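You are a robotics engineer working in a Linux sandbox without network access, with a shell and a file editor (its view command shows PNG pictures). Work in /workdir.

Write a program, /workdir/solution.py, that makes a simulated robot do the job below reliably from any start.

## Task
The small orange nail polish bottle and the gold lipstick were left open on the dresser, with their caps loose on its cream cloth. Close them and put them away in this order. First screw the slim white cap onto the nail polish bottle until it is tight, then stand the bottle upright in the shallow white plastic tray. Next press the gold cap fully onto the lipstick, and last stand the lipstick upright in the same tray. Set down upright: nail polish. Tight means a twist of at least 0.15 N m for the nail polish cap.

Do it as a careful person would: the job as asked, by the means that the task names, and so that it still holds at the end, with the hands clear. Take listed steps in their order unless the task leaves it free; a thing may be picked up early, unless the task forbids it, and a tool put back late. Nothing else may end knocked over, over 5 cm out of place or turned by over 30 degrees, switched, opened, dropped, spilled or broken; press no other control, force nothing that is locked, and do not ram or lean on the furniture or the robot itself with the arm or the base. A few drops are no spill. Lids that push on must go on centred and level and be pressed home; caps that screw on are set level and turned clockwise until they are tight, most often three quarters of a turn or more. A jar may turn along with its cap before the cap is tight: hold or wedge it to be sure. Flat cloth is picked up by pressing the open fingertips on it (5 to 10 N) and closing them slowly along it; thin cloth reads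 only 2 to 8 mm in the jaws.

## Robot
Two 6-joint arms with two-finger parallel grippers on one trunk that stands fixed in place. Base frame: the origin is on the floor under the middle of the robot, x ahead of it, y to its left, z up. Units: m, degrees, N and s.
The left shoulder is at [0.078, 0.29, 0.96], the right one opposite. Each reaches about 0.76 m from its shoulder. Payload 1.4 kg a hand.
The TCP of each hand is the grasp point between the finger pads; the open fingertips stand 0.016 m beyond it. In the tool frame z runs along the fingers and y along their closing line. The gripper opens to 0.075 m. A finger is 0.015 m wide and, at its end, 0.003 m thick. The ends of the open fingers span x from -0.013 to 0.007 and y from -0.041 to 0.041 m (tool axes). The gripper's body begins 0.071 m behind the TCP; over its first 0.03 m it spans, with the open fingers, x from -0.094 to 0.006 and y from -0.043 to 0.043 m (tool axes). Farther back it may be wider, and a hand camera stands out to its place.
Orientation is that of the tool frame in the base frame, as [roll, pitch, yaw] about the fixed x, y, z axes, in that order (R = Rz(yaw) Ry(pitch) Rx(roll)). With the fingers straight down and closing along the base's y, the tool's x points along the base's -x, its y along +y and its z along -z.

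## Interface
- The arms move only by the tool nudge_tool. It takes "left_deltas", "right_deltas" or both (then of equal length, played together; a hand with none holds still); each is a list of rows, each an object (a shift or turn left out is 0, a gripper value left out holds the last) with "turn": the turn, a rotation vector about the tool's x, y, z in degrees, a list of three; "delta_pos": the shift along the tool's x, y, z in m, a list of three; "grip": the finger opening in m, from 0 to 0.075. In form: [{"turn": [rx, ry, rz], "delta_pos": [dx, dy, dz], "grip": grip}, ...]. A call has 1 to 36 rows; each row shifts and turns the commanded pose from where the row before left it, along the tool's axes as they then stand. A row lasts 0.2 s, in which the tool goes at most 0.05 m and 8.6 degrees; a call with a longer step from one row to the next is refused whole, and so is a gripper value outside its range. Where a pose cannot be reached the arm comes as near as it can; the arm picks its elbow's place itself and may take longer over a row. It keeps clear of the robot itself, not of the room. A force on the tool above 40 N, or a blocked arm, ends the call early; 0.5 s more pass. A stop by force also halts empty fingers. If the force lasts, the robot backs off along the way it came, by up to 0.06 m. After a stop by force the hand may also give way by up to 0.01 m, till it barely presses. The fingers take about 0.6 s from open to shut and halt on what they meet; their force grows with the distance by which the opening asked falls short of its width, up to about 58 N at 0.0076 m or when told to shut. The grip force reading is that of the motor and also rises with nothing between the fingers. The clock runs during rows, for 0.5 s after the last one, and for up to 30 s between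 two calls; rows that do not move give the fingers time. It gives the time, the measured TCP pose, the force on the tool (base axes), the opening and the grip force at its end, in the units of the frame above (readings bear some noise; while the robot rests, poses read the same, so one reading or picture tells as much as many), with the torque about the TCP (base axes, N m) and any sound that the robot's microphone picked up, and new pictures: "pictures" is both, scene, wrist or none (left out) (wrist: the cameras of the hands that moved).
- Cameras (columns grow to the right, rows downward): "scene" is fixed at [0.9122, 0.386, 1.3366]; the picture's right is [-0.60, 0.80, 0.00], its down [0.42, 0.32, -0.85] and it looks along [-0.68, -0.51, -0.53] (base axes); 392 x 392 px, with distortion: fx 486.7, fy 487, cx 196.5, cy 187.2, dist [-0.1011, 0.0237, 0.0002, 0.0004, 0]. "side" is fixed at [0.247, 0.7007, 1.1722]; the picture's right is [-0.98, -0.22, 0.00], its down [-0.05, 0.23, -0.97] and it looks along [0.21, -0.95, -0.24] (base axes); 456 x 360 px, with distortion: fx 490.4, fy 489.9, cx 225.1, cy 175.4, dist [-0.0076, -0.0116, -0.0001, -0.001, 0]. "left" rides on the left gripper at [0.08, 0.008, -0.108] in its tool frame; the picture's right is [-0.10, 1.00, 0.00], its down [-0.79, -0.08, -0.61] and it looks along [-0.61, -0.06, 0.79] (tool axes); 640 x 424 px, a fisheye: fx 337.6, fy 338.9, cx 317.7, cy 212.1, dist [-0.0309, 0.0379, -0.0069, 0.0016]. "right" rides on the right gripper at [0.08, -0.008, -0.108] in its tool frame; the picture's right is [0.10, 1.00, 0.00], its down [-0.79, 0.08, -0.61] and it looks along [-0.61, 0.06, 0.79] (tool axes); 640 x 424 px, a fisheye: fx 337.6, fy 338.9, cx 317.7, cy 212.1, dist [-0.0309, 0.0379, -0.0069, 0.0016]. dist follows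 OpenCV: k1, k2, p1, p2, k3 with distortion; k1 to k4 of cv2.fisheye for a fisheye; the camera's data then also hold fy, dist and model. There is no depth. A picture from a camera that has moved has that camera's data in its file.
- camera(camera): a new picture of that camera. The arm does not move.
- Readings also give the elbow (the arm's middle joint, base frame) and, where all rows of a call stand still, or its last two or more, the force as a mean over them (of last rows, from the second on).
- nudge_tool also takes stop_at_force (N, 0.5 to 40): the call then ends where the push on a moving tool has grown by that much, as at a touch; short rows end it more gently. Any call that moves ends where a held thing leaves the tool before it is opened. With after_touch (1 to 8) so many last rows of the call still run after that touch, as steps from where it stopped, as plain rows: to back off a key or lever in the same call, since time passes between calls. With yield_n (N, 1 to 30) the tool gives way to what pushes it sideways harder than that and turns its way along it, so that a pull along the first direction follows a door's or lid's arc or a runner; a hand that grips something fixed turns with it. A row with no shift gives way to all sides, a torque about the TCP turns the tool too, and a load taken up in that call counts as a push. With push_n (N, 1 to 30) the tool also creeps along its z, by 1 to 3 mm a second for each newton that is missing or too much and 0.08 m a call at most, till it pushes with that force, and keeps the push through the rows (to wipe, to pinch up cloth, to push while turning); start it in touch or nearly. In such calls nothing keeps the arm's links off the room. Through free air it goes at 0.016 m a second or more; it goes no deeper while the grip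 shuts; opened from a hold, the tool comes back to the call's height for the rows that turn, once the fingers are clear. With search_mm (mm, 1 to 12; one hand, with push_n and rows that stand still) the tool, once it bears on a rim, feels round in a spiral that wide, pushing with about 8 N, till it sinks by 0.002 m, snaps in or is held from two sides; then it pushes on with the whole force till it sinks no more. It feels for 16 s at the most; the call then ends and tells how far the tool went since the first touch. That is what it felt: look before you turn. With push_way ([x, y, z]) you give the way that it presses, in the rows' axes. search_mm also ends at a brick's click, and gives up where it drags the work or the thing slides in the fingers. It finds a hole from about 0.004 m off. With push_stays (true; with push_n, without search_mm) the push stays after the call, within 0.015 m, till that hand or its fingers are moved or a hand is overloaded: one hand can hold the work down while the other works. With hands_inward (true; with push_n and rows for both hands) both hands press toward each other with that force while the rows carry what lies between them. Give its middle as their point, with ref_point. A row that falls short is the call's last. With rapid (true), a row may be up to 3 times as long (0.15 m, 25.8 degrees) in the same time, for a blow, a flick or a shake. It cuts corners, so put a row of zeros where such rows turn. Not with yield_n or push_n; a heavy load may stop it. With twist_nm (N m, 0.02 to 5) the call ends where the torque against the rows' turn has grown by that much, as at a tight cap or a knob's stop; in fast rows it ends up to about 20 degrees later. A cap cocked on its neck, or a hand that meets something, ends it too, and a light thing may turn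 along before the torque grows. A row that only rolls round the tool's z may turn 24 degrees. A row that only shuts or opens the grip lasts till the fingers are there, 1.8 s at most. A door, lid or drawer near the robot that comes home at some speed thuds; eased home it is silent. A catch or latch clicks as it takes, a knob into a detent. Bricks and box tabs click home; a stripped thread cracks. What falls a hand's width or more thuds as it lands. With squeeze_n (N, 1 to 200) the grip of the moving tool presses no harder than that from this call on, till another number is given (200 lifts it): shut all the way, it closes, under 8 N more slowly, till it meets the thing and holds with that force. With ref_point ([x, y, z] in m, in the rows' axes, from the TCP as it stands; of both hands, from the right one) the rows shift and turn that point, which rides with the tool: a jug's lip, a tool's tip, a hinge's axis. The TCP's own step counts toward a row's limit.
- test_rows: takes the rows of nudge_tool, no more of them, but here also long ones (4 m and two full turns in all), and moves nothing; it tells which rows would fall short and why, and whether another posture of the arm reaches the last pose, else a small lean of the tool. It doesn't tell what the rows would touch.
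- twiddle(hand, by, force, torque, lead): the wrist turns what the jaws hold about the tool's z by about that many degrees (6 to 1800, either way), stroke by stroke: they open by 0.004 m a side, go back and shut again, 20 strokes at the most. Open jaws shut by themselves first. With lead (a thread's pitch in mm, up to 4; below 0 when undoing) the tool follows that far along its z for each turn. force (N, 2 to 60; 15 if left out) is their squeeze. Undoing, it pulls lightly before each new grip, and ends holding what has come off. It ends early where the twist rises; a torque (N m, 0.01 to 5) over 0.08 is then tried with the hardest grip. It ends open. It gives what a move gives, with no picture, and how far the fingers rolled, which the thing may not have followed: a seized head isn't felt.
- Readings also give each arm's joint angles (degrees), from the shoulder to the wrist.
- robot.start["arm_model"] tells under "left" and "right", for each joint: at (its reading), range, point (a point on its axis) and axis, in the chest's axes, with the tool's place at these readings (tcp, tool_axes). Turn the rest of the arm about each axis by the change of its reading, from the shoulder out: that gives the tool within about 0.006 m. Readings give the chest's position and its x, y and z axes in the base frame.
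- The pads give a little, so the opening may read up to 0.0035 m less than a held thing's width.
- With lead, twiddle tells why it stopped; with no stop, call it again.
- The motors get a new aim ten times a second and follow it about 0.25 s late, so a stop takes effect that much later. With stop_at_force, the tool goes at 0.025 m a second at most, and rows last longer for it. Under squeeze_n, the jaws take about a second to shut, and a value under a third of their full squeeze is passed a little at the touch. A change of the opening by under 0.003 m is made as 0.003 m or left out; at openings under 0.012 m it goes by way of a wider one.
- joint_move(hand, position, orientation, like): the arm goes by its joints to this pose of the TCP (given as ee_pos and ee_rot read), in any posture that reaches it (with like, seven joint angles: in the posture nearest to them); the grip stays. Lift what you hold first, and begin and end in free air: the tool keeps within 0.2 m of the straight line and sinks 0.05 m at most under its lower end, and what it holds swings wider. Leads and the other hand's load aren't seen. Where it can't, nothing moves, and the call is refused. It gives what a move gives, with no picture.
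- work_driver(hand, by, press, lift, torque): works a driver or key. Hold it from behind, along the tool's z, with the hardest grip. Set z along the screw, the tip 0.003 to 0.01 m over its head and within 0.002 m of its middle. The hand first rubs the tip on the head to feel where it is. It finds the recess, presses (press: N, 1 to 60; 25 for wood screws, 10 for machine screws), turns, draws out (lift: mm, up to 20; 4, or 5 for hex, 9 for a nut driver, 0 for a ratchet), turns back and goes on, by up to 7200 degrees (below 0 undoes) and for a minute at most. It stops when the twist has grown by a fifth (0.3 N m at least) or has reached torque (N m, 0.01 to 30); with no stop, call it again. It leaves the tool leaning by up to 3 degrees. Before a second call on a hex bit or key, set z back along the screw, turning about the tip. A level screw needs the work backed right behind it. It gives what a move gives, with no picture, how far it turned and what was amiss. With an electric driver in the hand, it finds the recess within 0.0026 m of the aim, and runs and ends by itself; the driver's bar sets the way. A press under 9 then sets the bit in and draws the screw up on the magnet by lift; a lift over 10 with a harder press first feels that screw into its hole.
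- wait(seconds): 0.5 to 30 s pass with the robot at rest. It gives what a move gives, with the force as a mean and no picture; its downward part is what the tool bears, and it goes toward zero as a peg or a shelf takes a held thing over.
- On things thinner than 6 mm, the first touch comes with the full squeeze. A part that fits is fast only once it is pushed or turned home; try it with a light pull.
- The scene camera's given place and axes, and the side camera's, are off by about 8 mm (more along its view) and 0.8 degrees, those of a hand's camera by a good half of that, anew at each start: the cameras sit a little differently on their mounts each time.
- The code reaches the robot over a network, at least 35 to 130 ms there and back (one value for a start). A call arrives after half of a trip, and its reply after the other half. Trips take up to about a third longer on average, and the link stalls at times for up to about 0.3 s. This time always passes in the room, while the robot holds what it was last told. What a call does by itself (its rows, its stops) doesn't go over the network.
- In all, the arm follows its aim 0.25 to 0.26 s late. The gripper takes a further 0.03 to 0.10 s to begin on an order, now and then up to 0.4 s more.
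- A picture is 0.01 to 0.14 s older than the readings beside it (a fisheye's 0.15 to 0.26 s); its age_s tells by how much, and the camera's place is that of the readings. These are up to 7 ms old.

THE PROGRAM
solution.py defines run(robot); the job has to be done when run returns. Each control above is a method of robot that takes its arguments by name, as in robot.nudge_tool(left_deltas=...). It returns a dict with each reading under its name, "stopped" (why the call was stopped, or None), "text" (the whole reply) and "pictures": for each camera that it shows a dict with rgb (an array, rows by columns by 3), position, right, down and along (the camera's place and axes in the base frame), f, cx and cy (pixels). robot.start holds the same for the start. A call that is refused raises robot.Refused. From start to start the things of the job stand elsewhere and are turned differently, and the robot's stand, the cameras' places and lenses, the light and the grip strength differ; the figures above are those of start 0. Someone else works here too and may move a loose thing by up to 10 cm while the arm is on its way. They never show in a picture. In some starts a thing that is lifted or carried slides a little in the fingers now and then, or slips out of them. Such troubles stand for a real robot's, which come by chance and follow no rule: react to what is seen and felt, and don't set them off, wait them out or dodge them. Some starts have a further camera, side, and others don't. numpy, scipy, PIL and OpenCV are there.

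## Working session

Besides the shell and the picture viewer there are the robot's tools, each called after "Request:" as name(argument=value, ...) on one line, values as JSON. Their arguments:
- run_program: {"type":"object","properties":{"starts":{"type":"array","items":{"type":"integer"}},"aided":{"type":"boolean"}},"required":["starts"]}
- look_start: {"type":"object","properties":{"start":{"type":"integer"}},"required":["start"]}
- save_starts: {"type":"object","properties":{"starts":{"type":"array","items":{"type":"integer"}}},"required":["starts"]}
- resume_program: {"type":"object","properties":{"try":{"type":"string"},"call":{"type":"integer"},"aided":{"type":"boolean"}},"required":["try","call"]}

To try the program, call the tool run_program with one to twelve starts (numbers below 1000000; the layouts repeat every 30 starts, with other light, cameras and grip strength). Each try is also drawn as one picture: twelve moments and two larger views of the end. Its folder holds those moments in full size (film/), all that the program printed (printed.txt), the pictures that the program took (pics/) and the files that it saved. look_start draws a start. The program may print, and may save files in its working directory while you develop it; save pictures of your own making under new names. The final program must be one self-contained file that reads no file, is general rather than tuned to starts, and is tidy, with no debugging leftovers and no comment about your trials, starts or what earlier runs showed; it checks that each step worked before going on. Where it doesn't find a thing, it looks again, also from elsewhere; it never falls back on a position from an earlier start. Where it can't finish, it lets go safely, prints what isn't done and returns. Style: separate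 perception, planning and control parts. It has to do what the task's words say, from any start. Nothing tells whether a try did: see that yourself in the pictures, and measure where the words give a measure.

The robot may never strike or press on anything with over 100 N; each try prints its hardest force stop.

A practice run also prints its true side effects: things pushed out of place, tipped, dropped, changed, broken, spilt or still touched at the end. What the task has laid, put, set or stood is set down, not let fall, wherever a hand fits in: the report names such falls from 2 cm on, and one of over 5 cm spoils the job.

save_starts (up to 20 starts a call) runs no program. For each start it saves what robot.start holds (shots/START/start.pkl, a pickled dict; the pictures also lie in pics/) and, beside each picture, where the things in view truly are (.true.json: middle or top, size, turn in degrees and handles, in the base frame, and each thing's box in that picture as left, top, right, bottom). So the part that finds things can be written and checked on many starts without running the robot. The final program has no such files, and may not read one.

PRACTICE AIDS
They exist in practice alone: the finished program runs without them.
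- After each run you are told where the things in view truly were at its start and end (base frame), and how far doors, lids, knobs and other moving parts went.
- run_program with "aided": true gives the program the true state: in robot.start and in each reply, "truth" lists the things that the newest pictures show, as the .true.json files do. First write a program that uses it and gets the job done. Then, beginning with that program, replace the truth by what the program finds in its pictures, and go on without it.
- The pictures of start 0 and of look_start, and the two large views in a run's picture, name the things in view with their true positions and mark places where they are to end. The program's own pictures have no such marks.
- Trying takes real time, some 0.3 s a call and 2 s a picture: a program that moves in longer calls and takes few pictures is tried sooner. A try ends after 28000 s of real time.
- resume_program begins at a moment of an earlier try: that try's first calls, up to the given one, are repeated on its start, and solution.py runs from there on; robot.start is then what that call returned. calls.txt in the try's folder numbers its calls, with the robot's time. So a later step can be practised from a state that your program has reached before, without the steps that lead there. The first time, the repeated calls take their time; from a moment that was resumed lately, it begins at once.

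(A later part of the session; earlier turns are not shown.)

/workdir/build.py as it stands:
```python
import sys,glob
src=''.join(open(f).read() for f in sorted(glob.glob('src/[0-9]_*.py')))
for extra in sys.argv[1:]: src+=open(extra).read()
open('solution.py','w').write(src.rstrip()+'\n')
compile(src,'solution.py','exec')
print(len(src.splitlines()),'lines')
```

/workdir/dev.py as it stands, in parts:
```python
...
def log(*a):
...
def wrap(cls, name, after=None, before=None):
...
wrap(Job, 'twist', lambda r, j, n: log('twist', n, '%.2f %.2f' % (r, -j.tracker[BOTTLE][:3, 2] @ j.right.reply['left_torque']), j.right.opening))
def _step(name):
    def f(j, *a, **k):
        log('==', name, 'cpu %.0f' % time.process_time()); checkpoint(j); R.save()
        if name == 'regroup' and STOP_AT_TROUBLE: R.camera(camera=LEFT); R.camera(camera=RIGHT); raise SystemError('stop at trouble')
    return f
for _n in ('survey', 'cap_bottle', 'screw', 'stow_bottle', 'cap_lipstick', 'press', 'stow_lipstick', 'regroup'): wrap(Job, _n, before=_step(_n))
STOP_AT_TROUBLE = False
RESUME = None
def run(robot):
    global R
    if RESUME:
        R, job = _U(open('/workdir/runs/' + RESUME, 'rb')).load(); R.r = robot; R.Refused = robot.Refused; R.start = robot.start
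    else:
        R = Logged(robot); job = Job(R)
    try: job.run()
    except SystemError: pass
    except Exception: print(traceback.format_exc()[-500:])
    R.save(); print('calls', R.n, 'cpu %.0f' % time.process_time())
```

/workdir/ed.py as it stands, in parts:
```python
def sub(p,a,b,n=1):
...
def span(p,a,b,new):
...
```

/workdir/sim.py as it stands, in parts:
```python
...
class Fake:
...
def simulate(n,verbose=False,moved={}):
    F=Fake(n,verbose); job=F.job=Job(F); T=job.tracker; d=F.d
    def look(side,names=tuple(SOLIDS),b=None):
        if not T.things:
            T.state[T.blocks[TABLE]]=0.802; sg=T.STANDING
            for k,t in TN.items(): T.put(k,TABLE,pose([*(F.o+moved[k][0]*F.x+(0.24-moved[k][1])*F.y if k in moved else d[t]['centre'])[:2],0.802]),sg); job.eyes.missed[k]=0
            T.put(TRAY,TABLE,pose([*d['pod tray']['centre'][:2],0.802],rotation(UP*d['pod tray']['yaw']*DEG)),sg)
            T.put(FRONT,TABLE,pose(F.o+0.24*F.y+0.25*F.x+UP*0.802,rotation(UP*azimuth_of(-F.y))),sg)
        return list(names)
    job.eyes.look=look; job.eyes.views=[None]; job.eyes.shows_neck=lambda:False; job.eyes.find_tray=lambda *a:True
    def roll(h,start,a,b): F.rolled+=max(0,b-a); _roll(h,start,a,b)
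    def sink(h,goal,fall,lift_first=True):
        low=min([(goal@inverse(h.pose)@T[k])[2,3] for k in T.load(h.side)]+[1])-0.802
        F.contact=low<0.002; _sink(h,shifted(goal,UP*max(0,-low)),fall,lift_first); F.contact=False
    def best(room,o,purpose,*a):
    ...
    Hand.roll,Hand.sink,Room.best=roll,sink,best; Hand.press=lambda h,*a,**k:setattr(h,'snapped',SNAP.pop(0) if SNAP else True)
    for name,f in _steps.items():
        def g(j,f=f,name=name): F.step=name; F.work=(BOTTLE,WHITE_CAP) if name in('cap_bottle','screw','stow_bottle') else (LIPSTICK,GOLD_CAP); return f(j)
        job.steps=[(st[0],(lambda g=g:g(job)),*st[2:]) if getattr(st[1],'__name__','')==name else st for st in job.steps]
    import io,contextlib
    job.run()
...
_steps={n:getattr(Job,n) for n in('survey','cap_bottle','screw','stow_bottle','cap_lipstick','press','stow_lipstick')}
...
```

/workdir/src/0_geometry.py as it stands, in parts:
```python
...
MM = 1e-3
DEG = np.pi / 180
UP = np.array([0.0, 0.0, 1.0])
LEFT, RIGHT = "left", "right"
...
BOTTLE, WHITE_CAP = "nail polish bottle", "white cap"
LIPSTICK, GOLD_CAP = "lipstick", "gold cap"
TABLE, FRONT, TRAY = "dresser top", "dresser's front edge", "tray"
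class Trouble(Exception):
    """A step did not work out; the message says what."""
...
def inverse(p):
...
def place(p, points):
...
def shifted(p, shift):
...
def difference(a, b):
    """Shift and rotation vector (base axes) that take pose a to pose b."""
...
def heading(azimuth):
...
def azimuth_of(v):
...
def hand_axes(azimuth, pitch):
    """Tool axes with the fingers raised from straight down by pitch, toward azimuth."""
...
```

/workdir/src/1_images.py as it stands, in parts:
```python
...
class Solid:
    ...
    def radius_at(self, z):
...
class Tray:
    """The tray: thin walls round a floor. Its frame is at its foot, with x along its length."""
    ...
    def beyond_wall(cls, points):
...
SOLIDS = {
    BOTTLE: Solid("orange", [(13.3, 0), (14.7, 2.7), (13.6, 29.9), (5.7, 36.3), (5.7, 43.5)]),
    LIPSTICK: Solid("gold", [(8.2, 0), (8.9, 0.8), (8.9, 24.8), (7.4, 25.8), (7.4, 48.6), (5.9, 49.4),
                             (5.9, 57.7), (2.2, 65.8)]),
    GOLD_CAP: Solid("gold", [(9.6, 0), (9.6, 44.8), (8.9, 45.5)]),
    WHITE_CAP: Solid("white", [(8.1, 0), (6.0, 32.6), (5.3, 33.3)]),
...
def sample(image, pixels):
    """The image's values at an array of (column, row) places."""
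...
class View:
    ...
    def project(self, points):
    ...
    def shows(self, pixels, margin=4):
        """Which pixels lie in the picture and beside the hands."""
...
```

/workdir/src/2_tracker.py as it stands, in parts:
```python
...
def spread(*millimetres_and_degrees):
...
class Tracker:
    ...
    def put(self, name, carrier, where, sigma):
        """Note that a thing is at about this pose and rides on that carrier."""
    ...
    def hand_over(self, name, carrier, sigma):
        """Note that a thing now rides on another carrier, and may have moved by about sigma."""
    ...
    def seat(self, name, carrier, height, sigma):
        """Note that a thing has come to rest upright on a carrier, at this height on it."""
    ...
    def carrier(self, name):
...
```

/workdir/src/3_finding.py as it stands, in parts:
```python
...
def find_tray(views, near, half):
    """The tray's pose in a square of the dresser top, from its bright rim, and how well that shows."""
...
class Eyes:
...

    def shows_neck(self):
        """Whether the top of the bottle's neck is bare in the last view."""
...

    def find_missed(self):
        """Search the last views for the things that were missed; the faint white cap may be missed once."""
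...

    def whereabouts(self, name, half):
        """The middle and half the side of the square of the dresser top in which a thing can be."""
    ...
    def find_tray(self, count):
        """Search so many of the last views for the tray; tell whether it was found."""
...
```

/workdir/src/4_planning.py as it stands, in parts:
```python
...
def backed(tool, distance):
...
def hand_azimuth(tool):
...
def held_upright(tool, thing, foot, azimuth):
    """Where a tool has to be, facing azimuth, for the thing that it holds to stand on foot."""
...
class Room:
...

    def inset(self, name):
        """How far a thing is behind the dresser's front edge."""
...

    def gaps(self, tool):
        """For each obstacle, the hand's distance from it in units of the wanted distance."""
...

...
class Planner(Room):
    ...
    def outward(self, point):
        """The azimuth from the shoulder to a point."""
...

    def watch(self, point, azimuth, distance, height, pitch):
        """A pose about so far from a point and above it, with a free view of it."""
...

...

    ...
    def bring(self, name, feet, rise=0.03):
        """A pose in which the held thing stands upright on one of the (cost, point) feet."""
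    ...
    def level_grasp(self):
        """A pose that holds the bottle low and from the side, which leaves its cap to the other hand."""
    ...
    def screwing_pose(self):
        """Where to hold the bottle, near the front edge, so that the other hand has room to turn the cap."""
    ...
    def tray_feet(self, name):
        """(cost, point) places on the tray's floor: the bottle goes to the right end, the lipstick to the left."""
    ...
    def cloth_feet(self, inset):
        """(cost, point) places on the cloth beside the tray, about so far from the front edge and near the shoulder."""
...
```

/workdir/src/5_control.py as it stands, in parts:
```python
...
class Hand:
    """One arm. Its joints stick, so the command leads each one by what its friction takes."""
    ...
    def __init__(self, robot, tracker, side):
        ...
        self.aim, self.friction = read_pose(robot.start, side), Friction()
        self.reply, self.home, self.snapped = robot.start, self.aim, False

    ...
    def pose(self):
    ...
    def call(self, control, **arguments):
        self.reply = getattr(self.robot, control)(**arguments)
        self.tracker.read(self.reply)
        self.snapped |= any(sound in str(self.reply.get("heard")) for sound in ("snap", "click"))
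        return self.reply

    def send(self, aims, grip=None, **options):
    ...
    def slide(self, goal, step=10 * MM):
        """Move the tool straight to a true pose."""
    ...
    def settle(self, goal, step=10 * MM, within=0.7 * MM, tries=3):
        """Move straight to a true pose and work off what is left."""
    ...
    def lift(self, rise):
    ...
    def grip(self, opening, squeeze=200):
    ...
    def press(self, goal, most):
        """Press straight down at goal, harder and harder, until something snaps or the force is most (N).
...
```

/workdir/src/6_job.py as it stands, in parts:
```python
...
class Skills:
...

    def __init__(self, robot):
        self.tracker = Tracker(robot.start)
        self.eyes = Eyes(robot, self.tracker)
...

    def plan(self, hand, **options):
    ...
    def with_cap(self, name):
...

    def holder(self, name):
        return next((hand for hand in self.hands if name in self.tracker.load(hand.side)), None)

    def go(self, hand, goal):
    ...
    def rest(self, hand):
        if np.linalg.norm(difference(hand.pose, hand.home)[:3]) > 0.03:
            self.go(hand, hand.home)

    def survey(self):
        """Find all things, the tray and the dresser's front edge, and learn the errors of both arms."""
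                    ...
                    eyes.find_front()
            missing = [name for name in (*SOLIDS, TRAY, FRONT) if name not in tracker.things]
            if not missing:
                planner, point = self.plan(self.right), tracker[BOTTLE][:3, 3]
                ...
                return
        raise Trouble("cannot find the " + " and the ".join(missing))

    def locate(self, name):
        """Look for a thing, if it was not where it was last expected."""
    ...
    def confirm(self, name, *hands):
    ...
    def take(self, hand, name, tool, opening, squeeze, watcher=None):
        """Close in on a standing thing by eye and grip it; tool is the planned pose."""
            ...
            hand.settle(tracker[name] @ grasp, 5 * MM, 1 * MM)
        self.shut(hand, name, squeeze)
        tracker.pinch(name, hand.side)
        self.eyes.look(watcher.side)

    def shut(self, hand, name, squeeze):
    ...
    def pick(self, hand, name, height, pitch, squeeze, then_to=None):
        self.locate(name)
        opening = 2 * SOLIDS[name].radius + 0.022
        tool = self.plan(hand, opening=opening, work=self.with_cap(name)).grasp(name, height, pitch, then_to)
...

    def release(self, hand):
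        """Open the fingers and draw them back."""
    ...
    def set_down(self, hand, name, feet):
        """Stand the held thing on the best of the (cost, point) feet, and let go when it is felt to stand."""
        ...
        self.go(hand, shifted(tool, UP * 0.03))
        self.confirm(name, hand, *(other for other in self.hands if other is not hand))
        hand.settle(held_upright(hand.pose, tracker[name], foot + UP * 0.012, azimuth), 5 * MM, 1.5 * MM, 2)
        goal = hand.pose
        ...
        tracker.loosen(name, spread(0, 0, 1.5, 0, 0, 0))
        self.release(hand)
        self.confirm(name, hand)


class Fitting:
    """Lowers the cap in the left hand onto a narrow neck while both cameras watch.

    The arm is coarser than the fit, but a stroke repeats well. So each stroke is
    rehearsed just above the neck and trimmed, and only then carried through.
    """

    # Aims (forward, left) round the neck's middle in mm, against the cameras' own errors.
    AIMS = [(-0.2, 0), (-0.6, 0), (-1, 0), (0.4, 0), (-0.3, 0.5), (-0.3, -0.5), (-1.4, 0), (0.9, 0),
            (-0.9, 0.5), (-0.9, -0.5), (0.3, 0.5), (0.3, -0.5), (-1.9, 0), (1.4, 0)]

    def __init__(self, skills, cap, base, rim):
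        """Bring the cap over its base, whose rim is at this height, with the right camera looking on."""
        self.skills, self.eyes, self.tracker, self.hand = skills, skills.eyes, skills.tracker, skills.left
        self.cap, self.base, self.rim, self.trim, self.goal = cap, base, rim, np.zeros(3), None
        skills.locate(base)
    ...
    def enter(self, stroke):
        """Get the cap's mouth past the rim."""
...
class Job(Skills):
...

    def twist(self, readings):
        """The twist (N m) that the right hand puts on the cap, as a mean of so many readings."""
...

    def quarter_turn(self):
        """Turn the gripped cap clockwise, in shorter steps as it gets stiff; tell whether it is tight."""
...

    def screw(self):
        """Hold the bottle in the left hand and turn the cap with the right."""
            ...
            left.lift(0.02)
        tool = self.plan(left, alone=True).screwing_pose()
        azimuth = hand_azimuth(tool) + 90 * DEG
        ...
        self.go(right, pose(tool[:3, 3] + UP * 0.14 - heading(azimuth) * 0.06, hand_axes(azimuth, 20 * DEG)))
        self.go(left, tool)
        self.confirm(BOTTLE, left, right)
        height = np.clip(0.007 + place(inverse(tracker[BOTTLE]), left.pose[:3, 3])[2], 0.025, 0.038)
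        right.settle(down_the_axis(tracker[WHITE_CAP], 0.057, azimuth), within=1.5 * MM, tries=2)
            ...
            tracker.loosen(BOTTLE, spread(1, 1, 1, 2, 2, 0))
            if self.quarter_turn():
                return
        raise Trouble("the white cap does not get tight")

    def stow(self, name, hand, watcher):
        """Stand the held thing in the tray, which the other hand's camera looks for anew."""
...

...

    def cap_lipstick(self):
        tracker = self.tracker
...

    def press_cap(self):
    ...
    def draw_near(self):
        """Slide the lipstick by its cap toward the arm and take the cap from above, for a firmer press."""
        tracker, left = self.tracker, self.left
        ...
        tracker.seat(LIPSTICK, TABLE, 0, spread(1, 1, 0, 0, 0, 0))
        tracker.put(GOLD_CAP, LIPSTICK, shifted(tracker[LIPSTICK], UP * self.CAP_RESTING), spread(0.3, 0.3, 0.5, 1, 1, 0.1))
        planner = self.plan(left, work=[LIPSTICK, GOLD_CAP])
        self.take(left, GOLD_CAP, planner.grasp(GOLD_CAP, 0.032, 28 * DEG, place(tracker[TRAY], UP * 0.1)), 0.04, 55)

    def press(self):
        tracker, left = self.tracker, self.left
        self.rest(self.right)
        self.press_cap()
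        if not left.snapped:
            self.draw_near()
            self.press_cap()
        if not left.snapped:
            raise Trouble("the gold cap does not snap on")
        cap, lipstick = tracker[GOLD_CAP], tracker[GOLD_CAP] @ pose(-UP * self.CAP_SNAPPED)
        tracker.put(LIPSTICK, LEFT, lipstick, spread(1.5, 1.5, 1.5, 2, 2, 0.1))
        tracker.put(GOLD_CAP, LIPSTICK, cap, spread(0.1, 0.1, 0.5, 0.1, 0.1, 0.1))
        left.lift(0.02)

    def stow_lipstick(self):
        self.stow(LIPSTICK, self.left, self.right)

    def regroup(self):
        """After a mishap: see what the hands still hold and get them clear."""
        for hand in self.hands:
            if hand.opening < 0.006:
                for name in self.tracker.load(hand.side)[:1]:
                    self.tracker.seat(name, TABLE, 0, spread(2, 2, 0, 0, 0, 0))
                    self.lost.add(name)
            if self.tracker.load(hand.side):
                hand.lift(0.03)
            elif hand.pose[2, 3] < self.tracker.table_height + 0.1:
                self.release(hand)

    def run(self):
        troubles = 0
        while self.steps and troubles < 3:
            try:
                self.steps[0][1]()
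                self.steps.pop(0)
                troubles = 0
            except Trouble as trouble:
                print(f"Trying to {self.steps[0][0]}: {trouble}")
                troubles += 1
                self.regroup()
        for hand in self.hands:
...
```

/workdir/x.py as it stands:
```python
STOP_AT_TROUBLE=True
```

```bash
cd /workdir && python3 - <<'E'
from ed import *
span('f','    def shows_neck(self):','    def find_missed','''    def shows(self, name, where, height):
        """Whether the last view shows the paint of a thing at this pose, at some height of its near side."""
        view, solid, middle = self.views[-1], SOLIDS[name], place(where, UP * height)
        rim = [middle + solid.radius_at(height) * heading(azimuth_of(view.eye - middle) + angle)
               for angle in np.array([-40, 0, 40]) * DEG]
        return sample(view.paints[solid.paint], view.project(np.array(rim))).max() > 0.6

    def shows_neck(self):
        return self.shows(BOTTLE, self.tracker[BOTTLE], SOLIDS[BOTTLE].height - 1 * MM)

''')
sub('c','''        self.reply = getattr(self.robot, control)(**arguments)
''','''        try:
            self.reply = getattr(self.robot, control)(**arguments)
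        except self.robot.Refused as refusal:
            raise Trouble(f"the robot refuses: {refusal}") from None
''')
sub('j','''    def holder(self, name):''','''    def other(self, hand):
        return self.left if hand is self.right else self.right

    def holder(self, name):''')
sub('j','''        self.shut(hand, name, squeeze)
        tracker.pinch''','''        self.shut(hand, [part for part in self.with_cap(name) if tracker[part][2, 3] < tool[2, 3]][-1], squeeze)
        tracker.pinch''')
sub('j','''        self.confirm(name, hand, *(other for other in self.hands if other is not hand))
''','''        self.confirm(name, hand, self.other(hand))
''')
span('j','''    def __init__(self, robot):
        super().__init__(robot)''','    def twist','''    PATIENCE = 8

    def __init__(self, robot):
        super().__init__(robot)
        self.closed = set()

    def is_capped(self, name, cap):
        mouth = place(inverse(self.tracker[name]), self.tracker[cap][:3, 3])
        return np.linalg.norm(mouth[:2]) < 8 * MM and mouth[2] < 0.7 * SOLIDS[LIPSTICK].height

    def is_stowed(self, name):
        foot = place(inverse(self.tracker[TRAY]), self.tracker[name][:3, 3])
        return self.tracker.carrier(name) == TABLE and name not in self.lost and Tray.beyond_wall(foot) < 0

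    def open_steps(self):
        """The steps that are still to do, in their order, as (words, method)."""
        steps = [("find the things", self.survey, lambda: True),
                 ("set the white cap on the nail polish", self.cap_bottle, lambda: self.tracker.carrier(WHITE_CAP) == BOTTLE),
                 ("screw the white cap tight", self.screw, lambda: BOTTLE in self.closed),
                 ("stand the nail polish in the tray", self.stow_bottle, lambda: self.is_stowed(BOTTLE)),
                 ("set the gold cap on the lipstick", self.cap_lipstick, lambda: self.is_capped(LIPSTICK, GOLD_CAP)),
                 ("press the gold cap home", self.press, lambda: LIPSTICK in self.closed),
                 ("stand the lipstick in the tray", self.stow_lipstick, lambda: self.is_stowed(LIPSTICK))]
        return [(words, step) for words, step, is_done in steps if self.unknown() or not is_done()]

    def check_white_cap(self, *hands):
        """Make sure that the white cap is still on the bottle."""
        self.confirm(BOTTLE, *hands)
        if self.eyes.shows_neck():
            self.lose(WHITE_CAP)
            raise Trouble("the white cap has come off")

    def cap_bottle(self):
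        tracker = self.tracker
        if not self.holder(WHITE_CAP):
            self.pick(self.left, WHITE_CAP, 0.026, 42 * DEG, 30, place(tracker[BOTTLE], UP * 0.1))
        Fitting(self, WHITE_CAP, BOTTLE, SOLIDS[BOTTLE].height).enter(12 * MM)
        tracker.seat(BOTTLE, TABLE, 0, spread(1, 1, 0, 0, 0, 0))
        tracker.put(WHITE_CAP, BOTTLE, shifted(tracker[BOTTLE], UP * self.CAP_SET_ON), spread(0.1, 0.1, 1, 0.3, 0.3, 0.1))
        self.release(self.left)
        self.check_white_cap(*self.hands)

''')
span('j','    def screw(self):','        tool = self.plan(left, alone=True).screwing_pose()','''    def hold_bottle(self):
        """Take the bottle from the side; if there is no room for that, move it to the front first."""
        left, right = self.left, self.right
        self.locate(BOTTLE)
        planner = self.plan(left, opening=0.047, work=(BOTTLE, WHITE_CAP), alone=True)
        tool = planner.level_grasp()
        if min(planner.gaps(tool)) < 0.25:
            self.rest(right)
            self.pick(left, BOTTLE, 0.02, 55 * DEG, 45)
            self.put_aside(left)
            tool = self.plan(left, opening=0.047, work=(BOTTLE, WHITE_CAP), alone=True).level_grasp()
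        self.go(right, self.plan(right, other_tool=shifted(tool, UP * 0.05)).watch(
            place(self.tracker[BOTTLE], UP * 0.035), hand_azimuth(tool) + 100 * DEG, 0.12, 0.07, 45 * DEG))
        self.take(left, BOTTLE, tool, 0.047, 55, watcher=right)
        left.lift(0.02)

    def screw(self):
        """Hold the bottle in the left hand and turn the cap with the right."""
        tracker, left, right = self.tracker, self.left, self.right
        if not self.holder(BOTTLE):
            self.hold_bottle()
''')
sub('j','''        self.go(left, tool)
        self.confirm(BOTTLE, left, right)
''','''        self.go(left, tool)
        self.check_white_cap(left, right)
''')
sub('j','''            if self.quarter_turn():
                return
''','''            if self.quarter_turn():
                return self.closed.add(BOTTLE)
''')
span('j','    def stow(self','    def cap_lipstick','''    def stow(self, name):
        """Stand a closed thing in the tray, which the other hand's camera looks for anew."""
        if not self.holder(name):
            self.locate(name)
            if self.is_stowed(name):
                return
            self.pick(self.left, name, 0.058, 35 * DEG, 40, place(self.tracker[TRAY], UP * 0.1))
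        hand = self.holder(name)
        watcher = self.other(hand)
        watcher.grip(Hand.OPEN)
        for turn in np.array([0, 25, -25]) * DEG:
            middle = self.tracker[TRAY][:3, 3]
            tool = self.plan(hand, alone=True).bring(name, self.plan(hand).tray_feet(name))
            planner = self.plan(watcher, other_tool=shifted(tool, UP * 0.03))
            self.go(watcher, planner.watch(middle + UP * Tray.HEIGHT, planner.outward(middle) + turn, 0.13, 0.12, 30 * DEG))
            self.eyes.look(watcher.side)
            if self.eyes.find_tray(1 + (turn != 0)):
                return self.set_down(hand, name, self.plan(hand).tray_feet(name))
        raise Trouble("cannot find the tray")

    def pass_bottle(self):
        """The right hand takes the bottle by its tight cap, since the level left hand does not fit into the tray."""
        tracker, left, right = self.tracker, self.left, self.right
        right.grip(0.03)
        right.slide(backed(right.pose, 0.035))
        bottle = tracker[BOTTLE]
        left.settle(held_upright(left.pose, bottle, bottle[:3, 3], hand_azimuth(left.pose)), within=2 * MM, tries=1)
        tool = self.plan(right, opening=0.036, alone=True).grasp(WHITE_CAP, 0.022, 0, place(tracker[TRAY], UP * 0.07))
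        grasp = inverse(tracker[BOTTLE]) @ tool
        right.settle(backed(tool, 0.035), within=2 * MM, tries=1)
        self.confirm(BOTTLE, left, right)
        right.settle(tracker[BOTTLE] @ grasp, 5 * MM, 1 * MM)
        self.shut(right, WHITE_CAP, 35)
        tracker.hand_over(BOTTLE, RIGHT, spread(1.5, 1.5, 1, 2, 2, 0.1))
        self.release(left)
        self.confirm(BOTTLE, right, left)

    def stow_bottle(self):
        if self.holder(BOTTLE) is self.left and self.left.opening > 0.02:
            self.pass_bottle()
        self.stow(BOTTLE)

''')
sub('j','''        tracker.put(GOLD_CAP, LIPSTICK, shifted(tracker[LIPSTICK], UP * self.CAP_RESTING), spread(0.3, 0.3, 0.5, 1, 1, 0.1))
        planner = self.plan(left, work=[LIPSTICK, GOLD_CAP])
        self.take(left, GOLD_CAP, planner.grasp(GOLD_CAP, 0.032, 28 * DEG, place(tracker[TRAY], UP * 0.1)), 0.04, 55)
''','''        tracker.put(GOLD_CAP, LIPSTICK, shifted(tracker[LIPSTICK], UP * self.CAP_RESTING), spread(0.3, 0.3, 0.5, 1, 1, 0.1))
''')
sub('j','"""Slide the lipstick by its cap toward the arm and take the cap from above, for a firmer press."""','"""Slide the lipstick by its loose cap toward the arm, and let go."""')
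span('j','    def press(self):','def run(robot)','''    def press(self):
        """Press the cap until it snaps, if need be nearer to the arm and from above, and try it by lifting."""
        tracker, left = self.tracker, self.left
        self.rest(self.right)
        left.snapped = False
        if self.holder(GOLD_CAP):
            self.press_cap()
            if not left.snapped:
                self.draw_near()
        if not left.snapped:
            self.locate(LIPSTICK)
            planner = self.plan(left, work=[LIPSTICK, GOLD_CAP])
            self.take(left, GOLD_CAP, planner.grasp(GOLD_CAP, 0.032, 28 * DEG, place(tracker[TRAY], UP * 0.1)), 0.04, 55)
            self.press_cap()
        left.lift(0.02)
        self.eyes.look(LEFT, ())
        if self.eyes.shows(LIPSTICK, tracker[LIPSTICK], 5 * MM):
            raise Trouble("the gold cap does not hold on the lipstick")
        cap = tracker[GOLD_CAP]
        tracker.put(LIPSTICK, LEFT, cap @ pose(-UP * self.CAP_SNAPPED), spread(1.5, 1.5, 1.5, 2, 2, 0.1))
        tracker.put(GOLD_CAP, LIPSTICK, cap, spread(0.1, 0.1, 0.5, 0.1, 0.1, 0.1))
        self.closed.add(LIPSTICK)

    def stow_lipstick(self):
        self.stow(LIPSTICK)
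        for name in (BOTTLE, LIPSTICK):
            self.confirm(name, *self.hands)

    def run(self):
        troubles = 0
        while self.open_steps() and troubles < self.PATIENCE:
            if not attempt(*self.open_steps()[0]):
                troubles += 1
                for hand in self.hands:
                    attempt("get clear", self.get_clear, hand)
        undone = [words for words, _ in self.open_steps()]
        for hand in self.hands:
            attempt("let go", self.put_aside, hand)
            attempt("draw back", self.rest, hand)
        print("Not done: " + "; ".join(undone) + "." if undone else "Done.")


def attempt(words, step, *arguments):
    """Carry out a step; tell whether it went without trouble."""
    try:
        step(*arguments)
    except Trouble as trouble:
        print(f"Trying to {words}: {trouble}")
        return False
    return True


''')
sub('j','''        self.release(hand)
        self.confirm(name, hand)

''','''        self.release(hand)
        self.confirm(name, hand, self.other(hand))

    def put_aside(self, hand):
        """Stand what a hand holds on the cloth."""
        for name in self.tracker.load(hand.side)[:1]:
            self.set_down(hand, name, self.plan(hand).cloth_feet(0.06))

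    def get_clear(self, hand):
        """After a mishap: see what a hand still holds, and take it away from the work."""
        load = self.tracker.load(hand.side)
        if load and hand.grip(0, 40) > 0.006:
            return hand.lift(max(0, self.tracker.table_height + 0.075 - self.tracker[load[0]][2, 3]))
        if load:
            self.lose(load[0])
        if hand.opening < Hand.OPEN - 0.01:
            self.release(hand)

''')
sub('j','''    def survey(self):''','''    def unknown(self):
        return [name for name in (*SOLIDS, TRAY, FRONT) if name not in self.tracker.things]

    def lose(self, name):
        """Note that a thing has fallen."""
        self.tracker.seat(name, TABLE, 0, spread(2, 2, 0, 0, 0, 0))
        self.lost.add(name)

    def survey(self):''')
sub('j','''            missing = [name for name in (*SOLIDS, TRAY, FRONT) if name not in tracker.things]
            if not missing:''','''            if not self.unknown():''')
sub('j','.join(missing))','.join(self.unknown()))')
sub('j','''        self.locate(name)
        opening = 2''','''        self.put_aside(hand)
        self.locate(name)
        opening = 2''')
sub('dev.py',"'stow_lipstick', 'regroup'): wrap","'stow_lipstick', 'get_clear'): wrap")
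sub('dev.py',"name == 'regroup'","name == 'get_clear'")
sub('dev.py',"def _step(name):","""def _pre_settle(h, *a, **k):
    f = sys._getframe(2)
    if f.f_code.co_name == 'set_down':
        e = f.f_locals['self'].eyes; log('recheck'); find_tray(e.views[-1:], *e.whereabouts(TRAY, 0.22))
wrap(Hand, 'settle', before=_pre_settle)
def _step(name):""")
span('sim.py',"    for name,f in _steps.items():","    import io","""    for name,f in _steps.items():
        def g(f=f,name=name): F.step=name; F.work=(BOTTLE,WHITE_CAP) if name in('cap_bottle','screw','stow_bottle') else (LIPSTICK,GOLD_CAP); return f(job)
        setattr(job,name,g)
""")
sub('sim.py',"job.eyes.shows_neck=lambda:False","job.eyes.shows=lambda *a:False")
E
export OMP_NUM_THREADS=1; python3 sim.py 3 nosnap v; python3 -c "
from sim import *
simulate(4,True,{BOTTLE:(0.25,0.14)})" | head -14
```

```text
   survey:rlook look on (305 -152 972 az31 p20) x-16 in39 crowd 0.00 [11.4 20.  13.7 20.5  5.  19.1  3.2  8.9  4.6] 0.0s
   cap_bottle:ltake take the white cap (599 51 828 az-25 p42) x340 in66 crowd 0.00 [ 5.6  8.1  3.8  5.2  1.2  4.2 14.8  5.4] 0.0s
   cap_bottle:lbrin bring the white cap to its place (468 -54 906 az-41 p42) x172 in65 crowd 0.00 [ 5.9 10.   2.4  9.8  5.2 10.3] 0.0s
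   cap_bottle:rlook look on (373 -118 885 az34 p48) x58 in56 crowd 0.00 [ 5.5  8.5 15.2  1.4  8.5  2.5  4.7  1. ] 0.0s
   screw:lhold hold the bottle (466 -47 817 az-73 p85) x175 in59 crowd 0.11 [ 5.3  8.7  0.8  0.7  5.9 10.9] 0.0s
   screw:rlook look on (361 -108 907 az27 p45) x55 in40 crowd 0.00 [ 6.2  6.   9.4 16.   2.5 11.1  3.4  4.9  2. ] 0.0s
   screw:loffe offer the cap (353 -119 876 az-63 p85) x42 in43 crowd 0.00 [10.2 16.2  1.   6.6  4.4  5.3] 0.3s
   stow_bottle:rtake take the white cap (356 -125 922 az31 p0) x41 in50 crowd 0.00 [ 8.9 14.2  2.9 13.1  3.  10.1] 0.0s
   stow_bottle:rbrin bring the nail polish bottle to its place (351 -174 877 az23 p0) x6 in85 crowd 0.00 [ 7.7 14.5  1.3  1.7  0.9  8.8] 0.1s
   stow_bottle:llook look on (303 -46 957 az-55 p30) x49 in-45 crowd 0.00 [13.8 18.1  5.2 17.8  6.9  7.9  1.6] 0.0s
   stow_bottle:rbrin bring the nail polish bottle to its place (351 -174 877 az23 p0) x6 in85 crowd 0.00 [ 7.7 14.5  1.3  1.7  0.9  8.8  1.4] 0.1s
   cap_lipstick:ltake take the gold cap (661 -26 836 az-28 p52) x340 in165 crowd 0.00 [13.4 13.8  4.8  5.4  2.3  0.9 17.9  3.7] 0.1s
   cap_lipstick:lbrin bring the gold cap to its place (566 -130 937 az-40 p52) x201 in186 crowd 0.00 [ 8.7  8.3  3.8 12.6  1.2 14.8] 0.0s
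   cap_lipstick:rlook look on (389 -163 891 az11 p48) x42 in101 crowd 0.00 [2.8 2.2 9.  1.6 9.2 1.3 4.8 1.8] 0.1s
   press:lbrin bring the gold cap to its place (491 -54 877 az-39 p52) x190 in80 crowd 0.00 [ 8.   7.7  2.3  5.2  5.4 10.3  3. ] 0.0s
   press:ltake take the gold cap (491 -54 861 az-39 p28) x190 in80 crowd 0.00 [ 7.5  7.4  1.7  5.3  1.5 11.4  3. ] 0.0s
   stow_lipstick:lbrin bring the lipstick to its place (405 -130 874 az-51 p28) x76 in85 crowd 0.00 [2.5 2.4 1.6 1.7 1.6 8.6] 0.1s
   stow_lipstick:rlook look on (260 -207 957 az25 p30) x-86 in53 crowd 0.00 [ 6.8  5.9  4.5 17.2  2.7  6.9  2.1] 0.0s
   stow_lipstick:lbrin bring the lipstick to its place (405 -130 874 az-51 p28) x76 in85 crowd 0.00 [2.5 2.4 1.6 1.7 1.6 8.6 1.7] 0.1s
Done.
3 t238 hand 3(stow_lipstick:lbrin r(275 -187 1024 az-0 p1))
   survey:rlook look on (424 -59 972 az34 p20) x66 in92 crowd 0.00 [11.4 15.3  9.1 16.   4.9 19.1  1.2 12.6  1. ] 0.0s
   cap_bottle:ltake take the white cap (584 163 828 az-15 p42) x339 in63 crowd 0.00 [ 4.3  8.   3.9  5.1  1.2  4.2 13.7  3.9] 0.0s
   cap_bottle:lbrin bring the white cap to its place (582 46 907 az-26 p42) x250 in140 crowd 0.00 [ 2.9  4.6  4.4  9.8  2.2 14.7] 0.0s
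   cap_bottle:rlook look on (446 -18 886 az25 p48) x112 in81 crowd 0.00 [ 7.2  5.6 12.3  1.4  8.5  2.2  7.6  1.3] 0.1s
   screw:lhold hold the bottle (577 50 817 az-43 p85) x250 in133 crowd 26.15 [ 2.   3.1  3.3 -4.1  2.6 11. ] 0.0s
   screw:ltake take the nail polish bottle (582 46 822 az-26 p51) x250 in140 crowd 0.19 [ 1.6  3.   2.4  0.6  2.5 13.8  4.8] 0.1s
   screw:lbrin bring the nail polish bottle to its place (482 55 832 az-30 p51) x190 in60 crowd 0.00 [5.5 8.4 1.2 1.2 6.1 9.1 3.8] 1.6s
   screw:lhold hold the bottle (480 61 817 az-71 p85) x193 in54 crowd 0.08 [ 5.3  7.9  1.7  0.7  6.  11.2] 0.1s
   screw:rlook look on (377 -3 907 az29 p45) x77 in20 crowd 0.00 [ 6.2  6.   9.3 15.4  2.5 11.1  4.4  5.6  1.8] 0.0s
   screw:loffe offer the cap (354 -63 876 az-30 p85) x17 in43 crowd 0.00 [11.1 17.4  1.   6.5  4.4  3.4] 1.2s
   stow_bottle:rtake take the white cap (360 -66 923 az38 p4) x19 in50 crowd 0.00 [ 9.8 15.7  2.9 13.1  2.8 10.2] 0.0s
   stow_bottle:rbrin bring the nail polish bottle to its place (377 -101 878 az32 p4) x4 in86 crowd 0.00 [ 8.2 14.9  1.4  1.7  1.   9.3] 0.0s
   stow_bottle:llook look on (313 21 957 az-48 p30) x52 in-44 crowd 0.00 [13.6 17.9  5.1 17.7  6.8  8.4  1.6] 0.0s
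   stow_bottle:rbrin bring the nail polish bottle to its place (377 -101 878 az32 p4) x4 in86 crowd 0.00 [ 8.2 14.9  1.4  1.7  1.   9.3  1.3] 0.0s
```

```bash
cd /workdir && python3 - <<'E'
from ed import *
span('j','    def is_capped','    def is_stowed','''    def is_gold_cap_on(self):
        mouth = place(inverse(self.tracker[LIPSTICK]), self.tracker[GOLD_CAP][:3, 3])
        return np.linalg.norm(mouth[:2]) < 8 * MM and mouth[2] < self.SLEEVE_RIM - 5 * MM

''')
sub('j','lambda: self.is_capped(LIPSTICK, GOLD_CAP))','self.is_gold_cap_on)')
sub('j','''        if np.linalg.norm(difference(hand.pose, hand.home)[:3]) > 0.03:
            self.go(hand, hand.home)
''','''        self.go(hand, self.plan(hand).resting(hand.home))
''')
sub('p','''    def watch(self''','''    def resting(self, home):
        """A pose near home that is out of the way."""
        aside = np.array([-0.3, np.sign(self.base[1]), 0])
        return self.best([(3 * away, shifted(home, aside * away)) for away in (0, 0.03, 0.06, 0.1)], "rest")

    def watch(self''')
span('p','    def inset(self','    def gaps','')
sub('j','''        for hand in self.hands:
            attempt("let go"''','''        for hand in (self.left, self.right):
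            attempt("let go"''')
open('x.py','w').write('')
E
export OMP_NUM_THREADS=1; python3 sim.py 3 26 14 nosnap; python3 build.py dev.py x.py
```

```text
Trying to press the gold cap home: the right hand finds no way to rest
Trying to press the gold cap home: the right hand finds no way to rest
Trying to press the gold cap home: the right hand finds no way to rest
Trying to press the gold cap home: the right hand finds no way to rest
Trying to press the gold cap home: the right hand finds no way to rest
Trying to press the gold cap home: the right hand finds no way to rest
Trying to press the gold cap home: the right hand finds no way to rest
Trying to press the gold cap home: the right hand finds no way to rest
Trying to draw back: the left hand finds no way to rest
Trying to draw back: the right hand finds no way to rest
Not done: set the gold cap on the lipstick; press the gold cap home; stand the lipstick in the tray.
3 t419 
Trying to press the gold cap home: the right hand finds no way to rest
Trying to press the gold cap home: the right hand finds no way to rest
Trying to press the gold cap home: the right hand finds no way to rest
Trying to press the gold cap home: the right hand finds no way to rest
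Trying to press the gold cap home: the right hand finds no way to rest
Trying to press the gold cap home: the right hand finds no way to rest
Trying to press the gold cap home: the right hand finds no way to rest
Trying to press the gold cap home: the right hand finds no way to rest
Trying to draw back: the left hand finds no way to rest
Trying to draw back: the right hand finds no way to rest
Not done: set the gold cap on the lipstick; press the gold cap home; stand the lipstick in the tray.
26 t372 flow 3(survey:rlook r(317 -233 1024 az1 p1))
Trying to press the gold cap home: the right hand finds no way to rest
Trying to press the gold cap home: the right hand finds no way to rest
Trying to press the gold cap home: the right hand finds no way to rest
Trying to press the gold cap home: the right hand finds no way to rest
Trying to press the gold cap home: the right hand finds no way to rest
Trying to press the gold cap home: the right hand finds no way to rest
Trying to press the gold cap home: the right hand finds no way to rest
Trying to press the gold cap home: the right hand finds no way to rest
Trying to draw back: the left hand finds no way to rest
Trying to draw back: the right hand finds no way to rest
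Not done: set the gold cap on the lipstick; press the gold cap home; stand the lipstick in the tray.
14 t405 
1916 lines
```

```bash
cd /workdir && python3 - <<'E'
from ed import *
sub('j','self.plan(hand).resting(hand.home)','self.plan(hand).resting()')
span('p','    def resting','    def watch(self','''    def resting(self):
        """A raised pose that is out of the way."""
        bearings = self.TURNS - np.sign(self.base[1]) * 20 * DEG
        return self.best([(abs(turn), pose(self.base * [1, 1, 0] + heading(bearing) * 0.24 + UP, hand_axes(bearing, 15 * DEG)))
                          for turn, bearing in zip(self.TURNS, bearings)], "rest")

''')
sub('c','self.reply, self.home, self.snapped = robot.start, self.aim, False','self.reply, self.snapped = robot.start, False')
E
export OMP_NUM_THREADS=1; (python3 sim.py $(seq 0 14) nosnap > /tmp/s1.txt 2>&1 &  python3 sim.py $(seq 15 29) nosnap > /tmp/s2.txt 2>&1; wait); cat /tmp/s1.txt /tmp/s2.txt | grep -v '^Done' | grep -v 't... $' | cut -c1-200; python3 build.py dev.py x.py
```

```text
2 t235 tray 12(cap_lipstick:rlook l(575 16 862 az-29 p52))
7 t236 tray 13(cap_lipstick:rlook l(532 1 861 az-32 p52))
8 t232 flow 12(cap_lipstick:rlook l(555 -26 927 az-33 p53))
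   screw:lhold hold the bottle (459 -6 817 az-90 p85) x163 in49 crowd 0.50 [ 5.8  8.5  0.4  0.7  6.2 13.2] 0.1s
13 t238 tray 9(screw:rlook l(459 -6 817 az-90 p85))
15 t236 hand 8(screw:rlook r(366 47 907 az12 p45))
16 t237 flow 14(press:lbrin l(560 -24 866 az-33 p52))
18 t232 tray 13(cap_lipstick:rlook l(551 -58 862 az-36 p52))
22 t232 tray 14(cap_lipstick:rlook l(537 31 861 az-29 p52))
24 t237 flow 10(press:lbrin l(550 -50 866 az-36 p52))
25 t229 flow 7(cap_lipstick:rlook l(526 -51 927 az-37 p53)) tray 12(press:lbrin l(521 -41 866 az-36 p52))
26 t233 flow 3(survey:rlook r(317 -233 1024 az1 p1))
1917 lines
```

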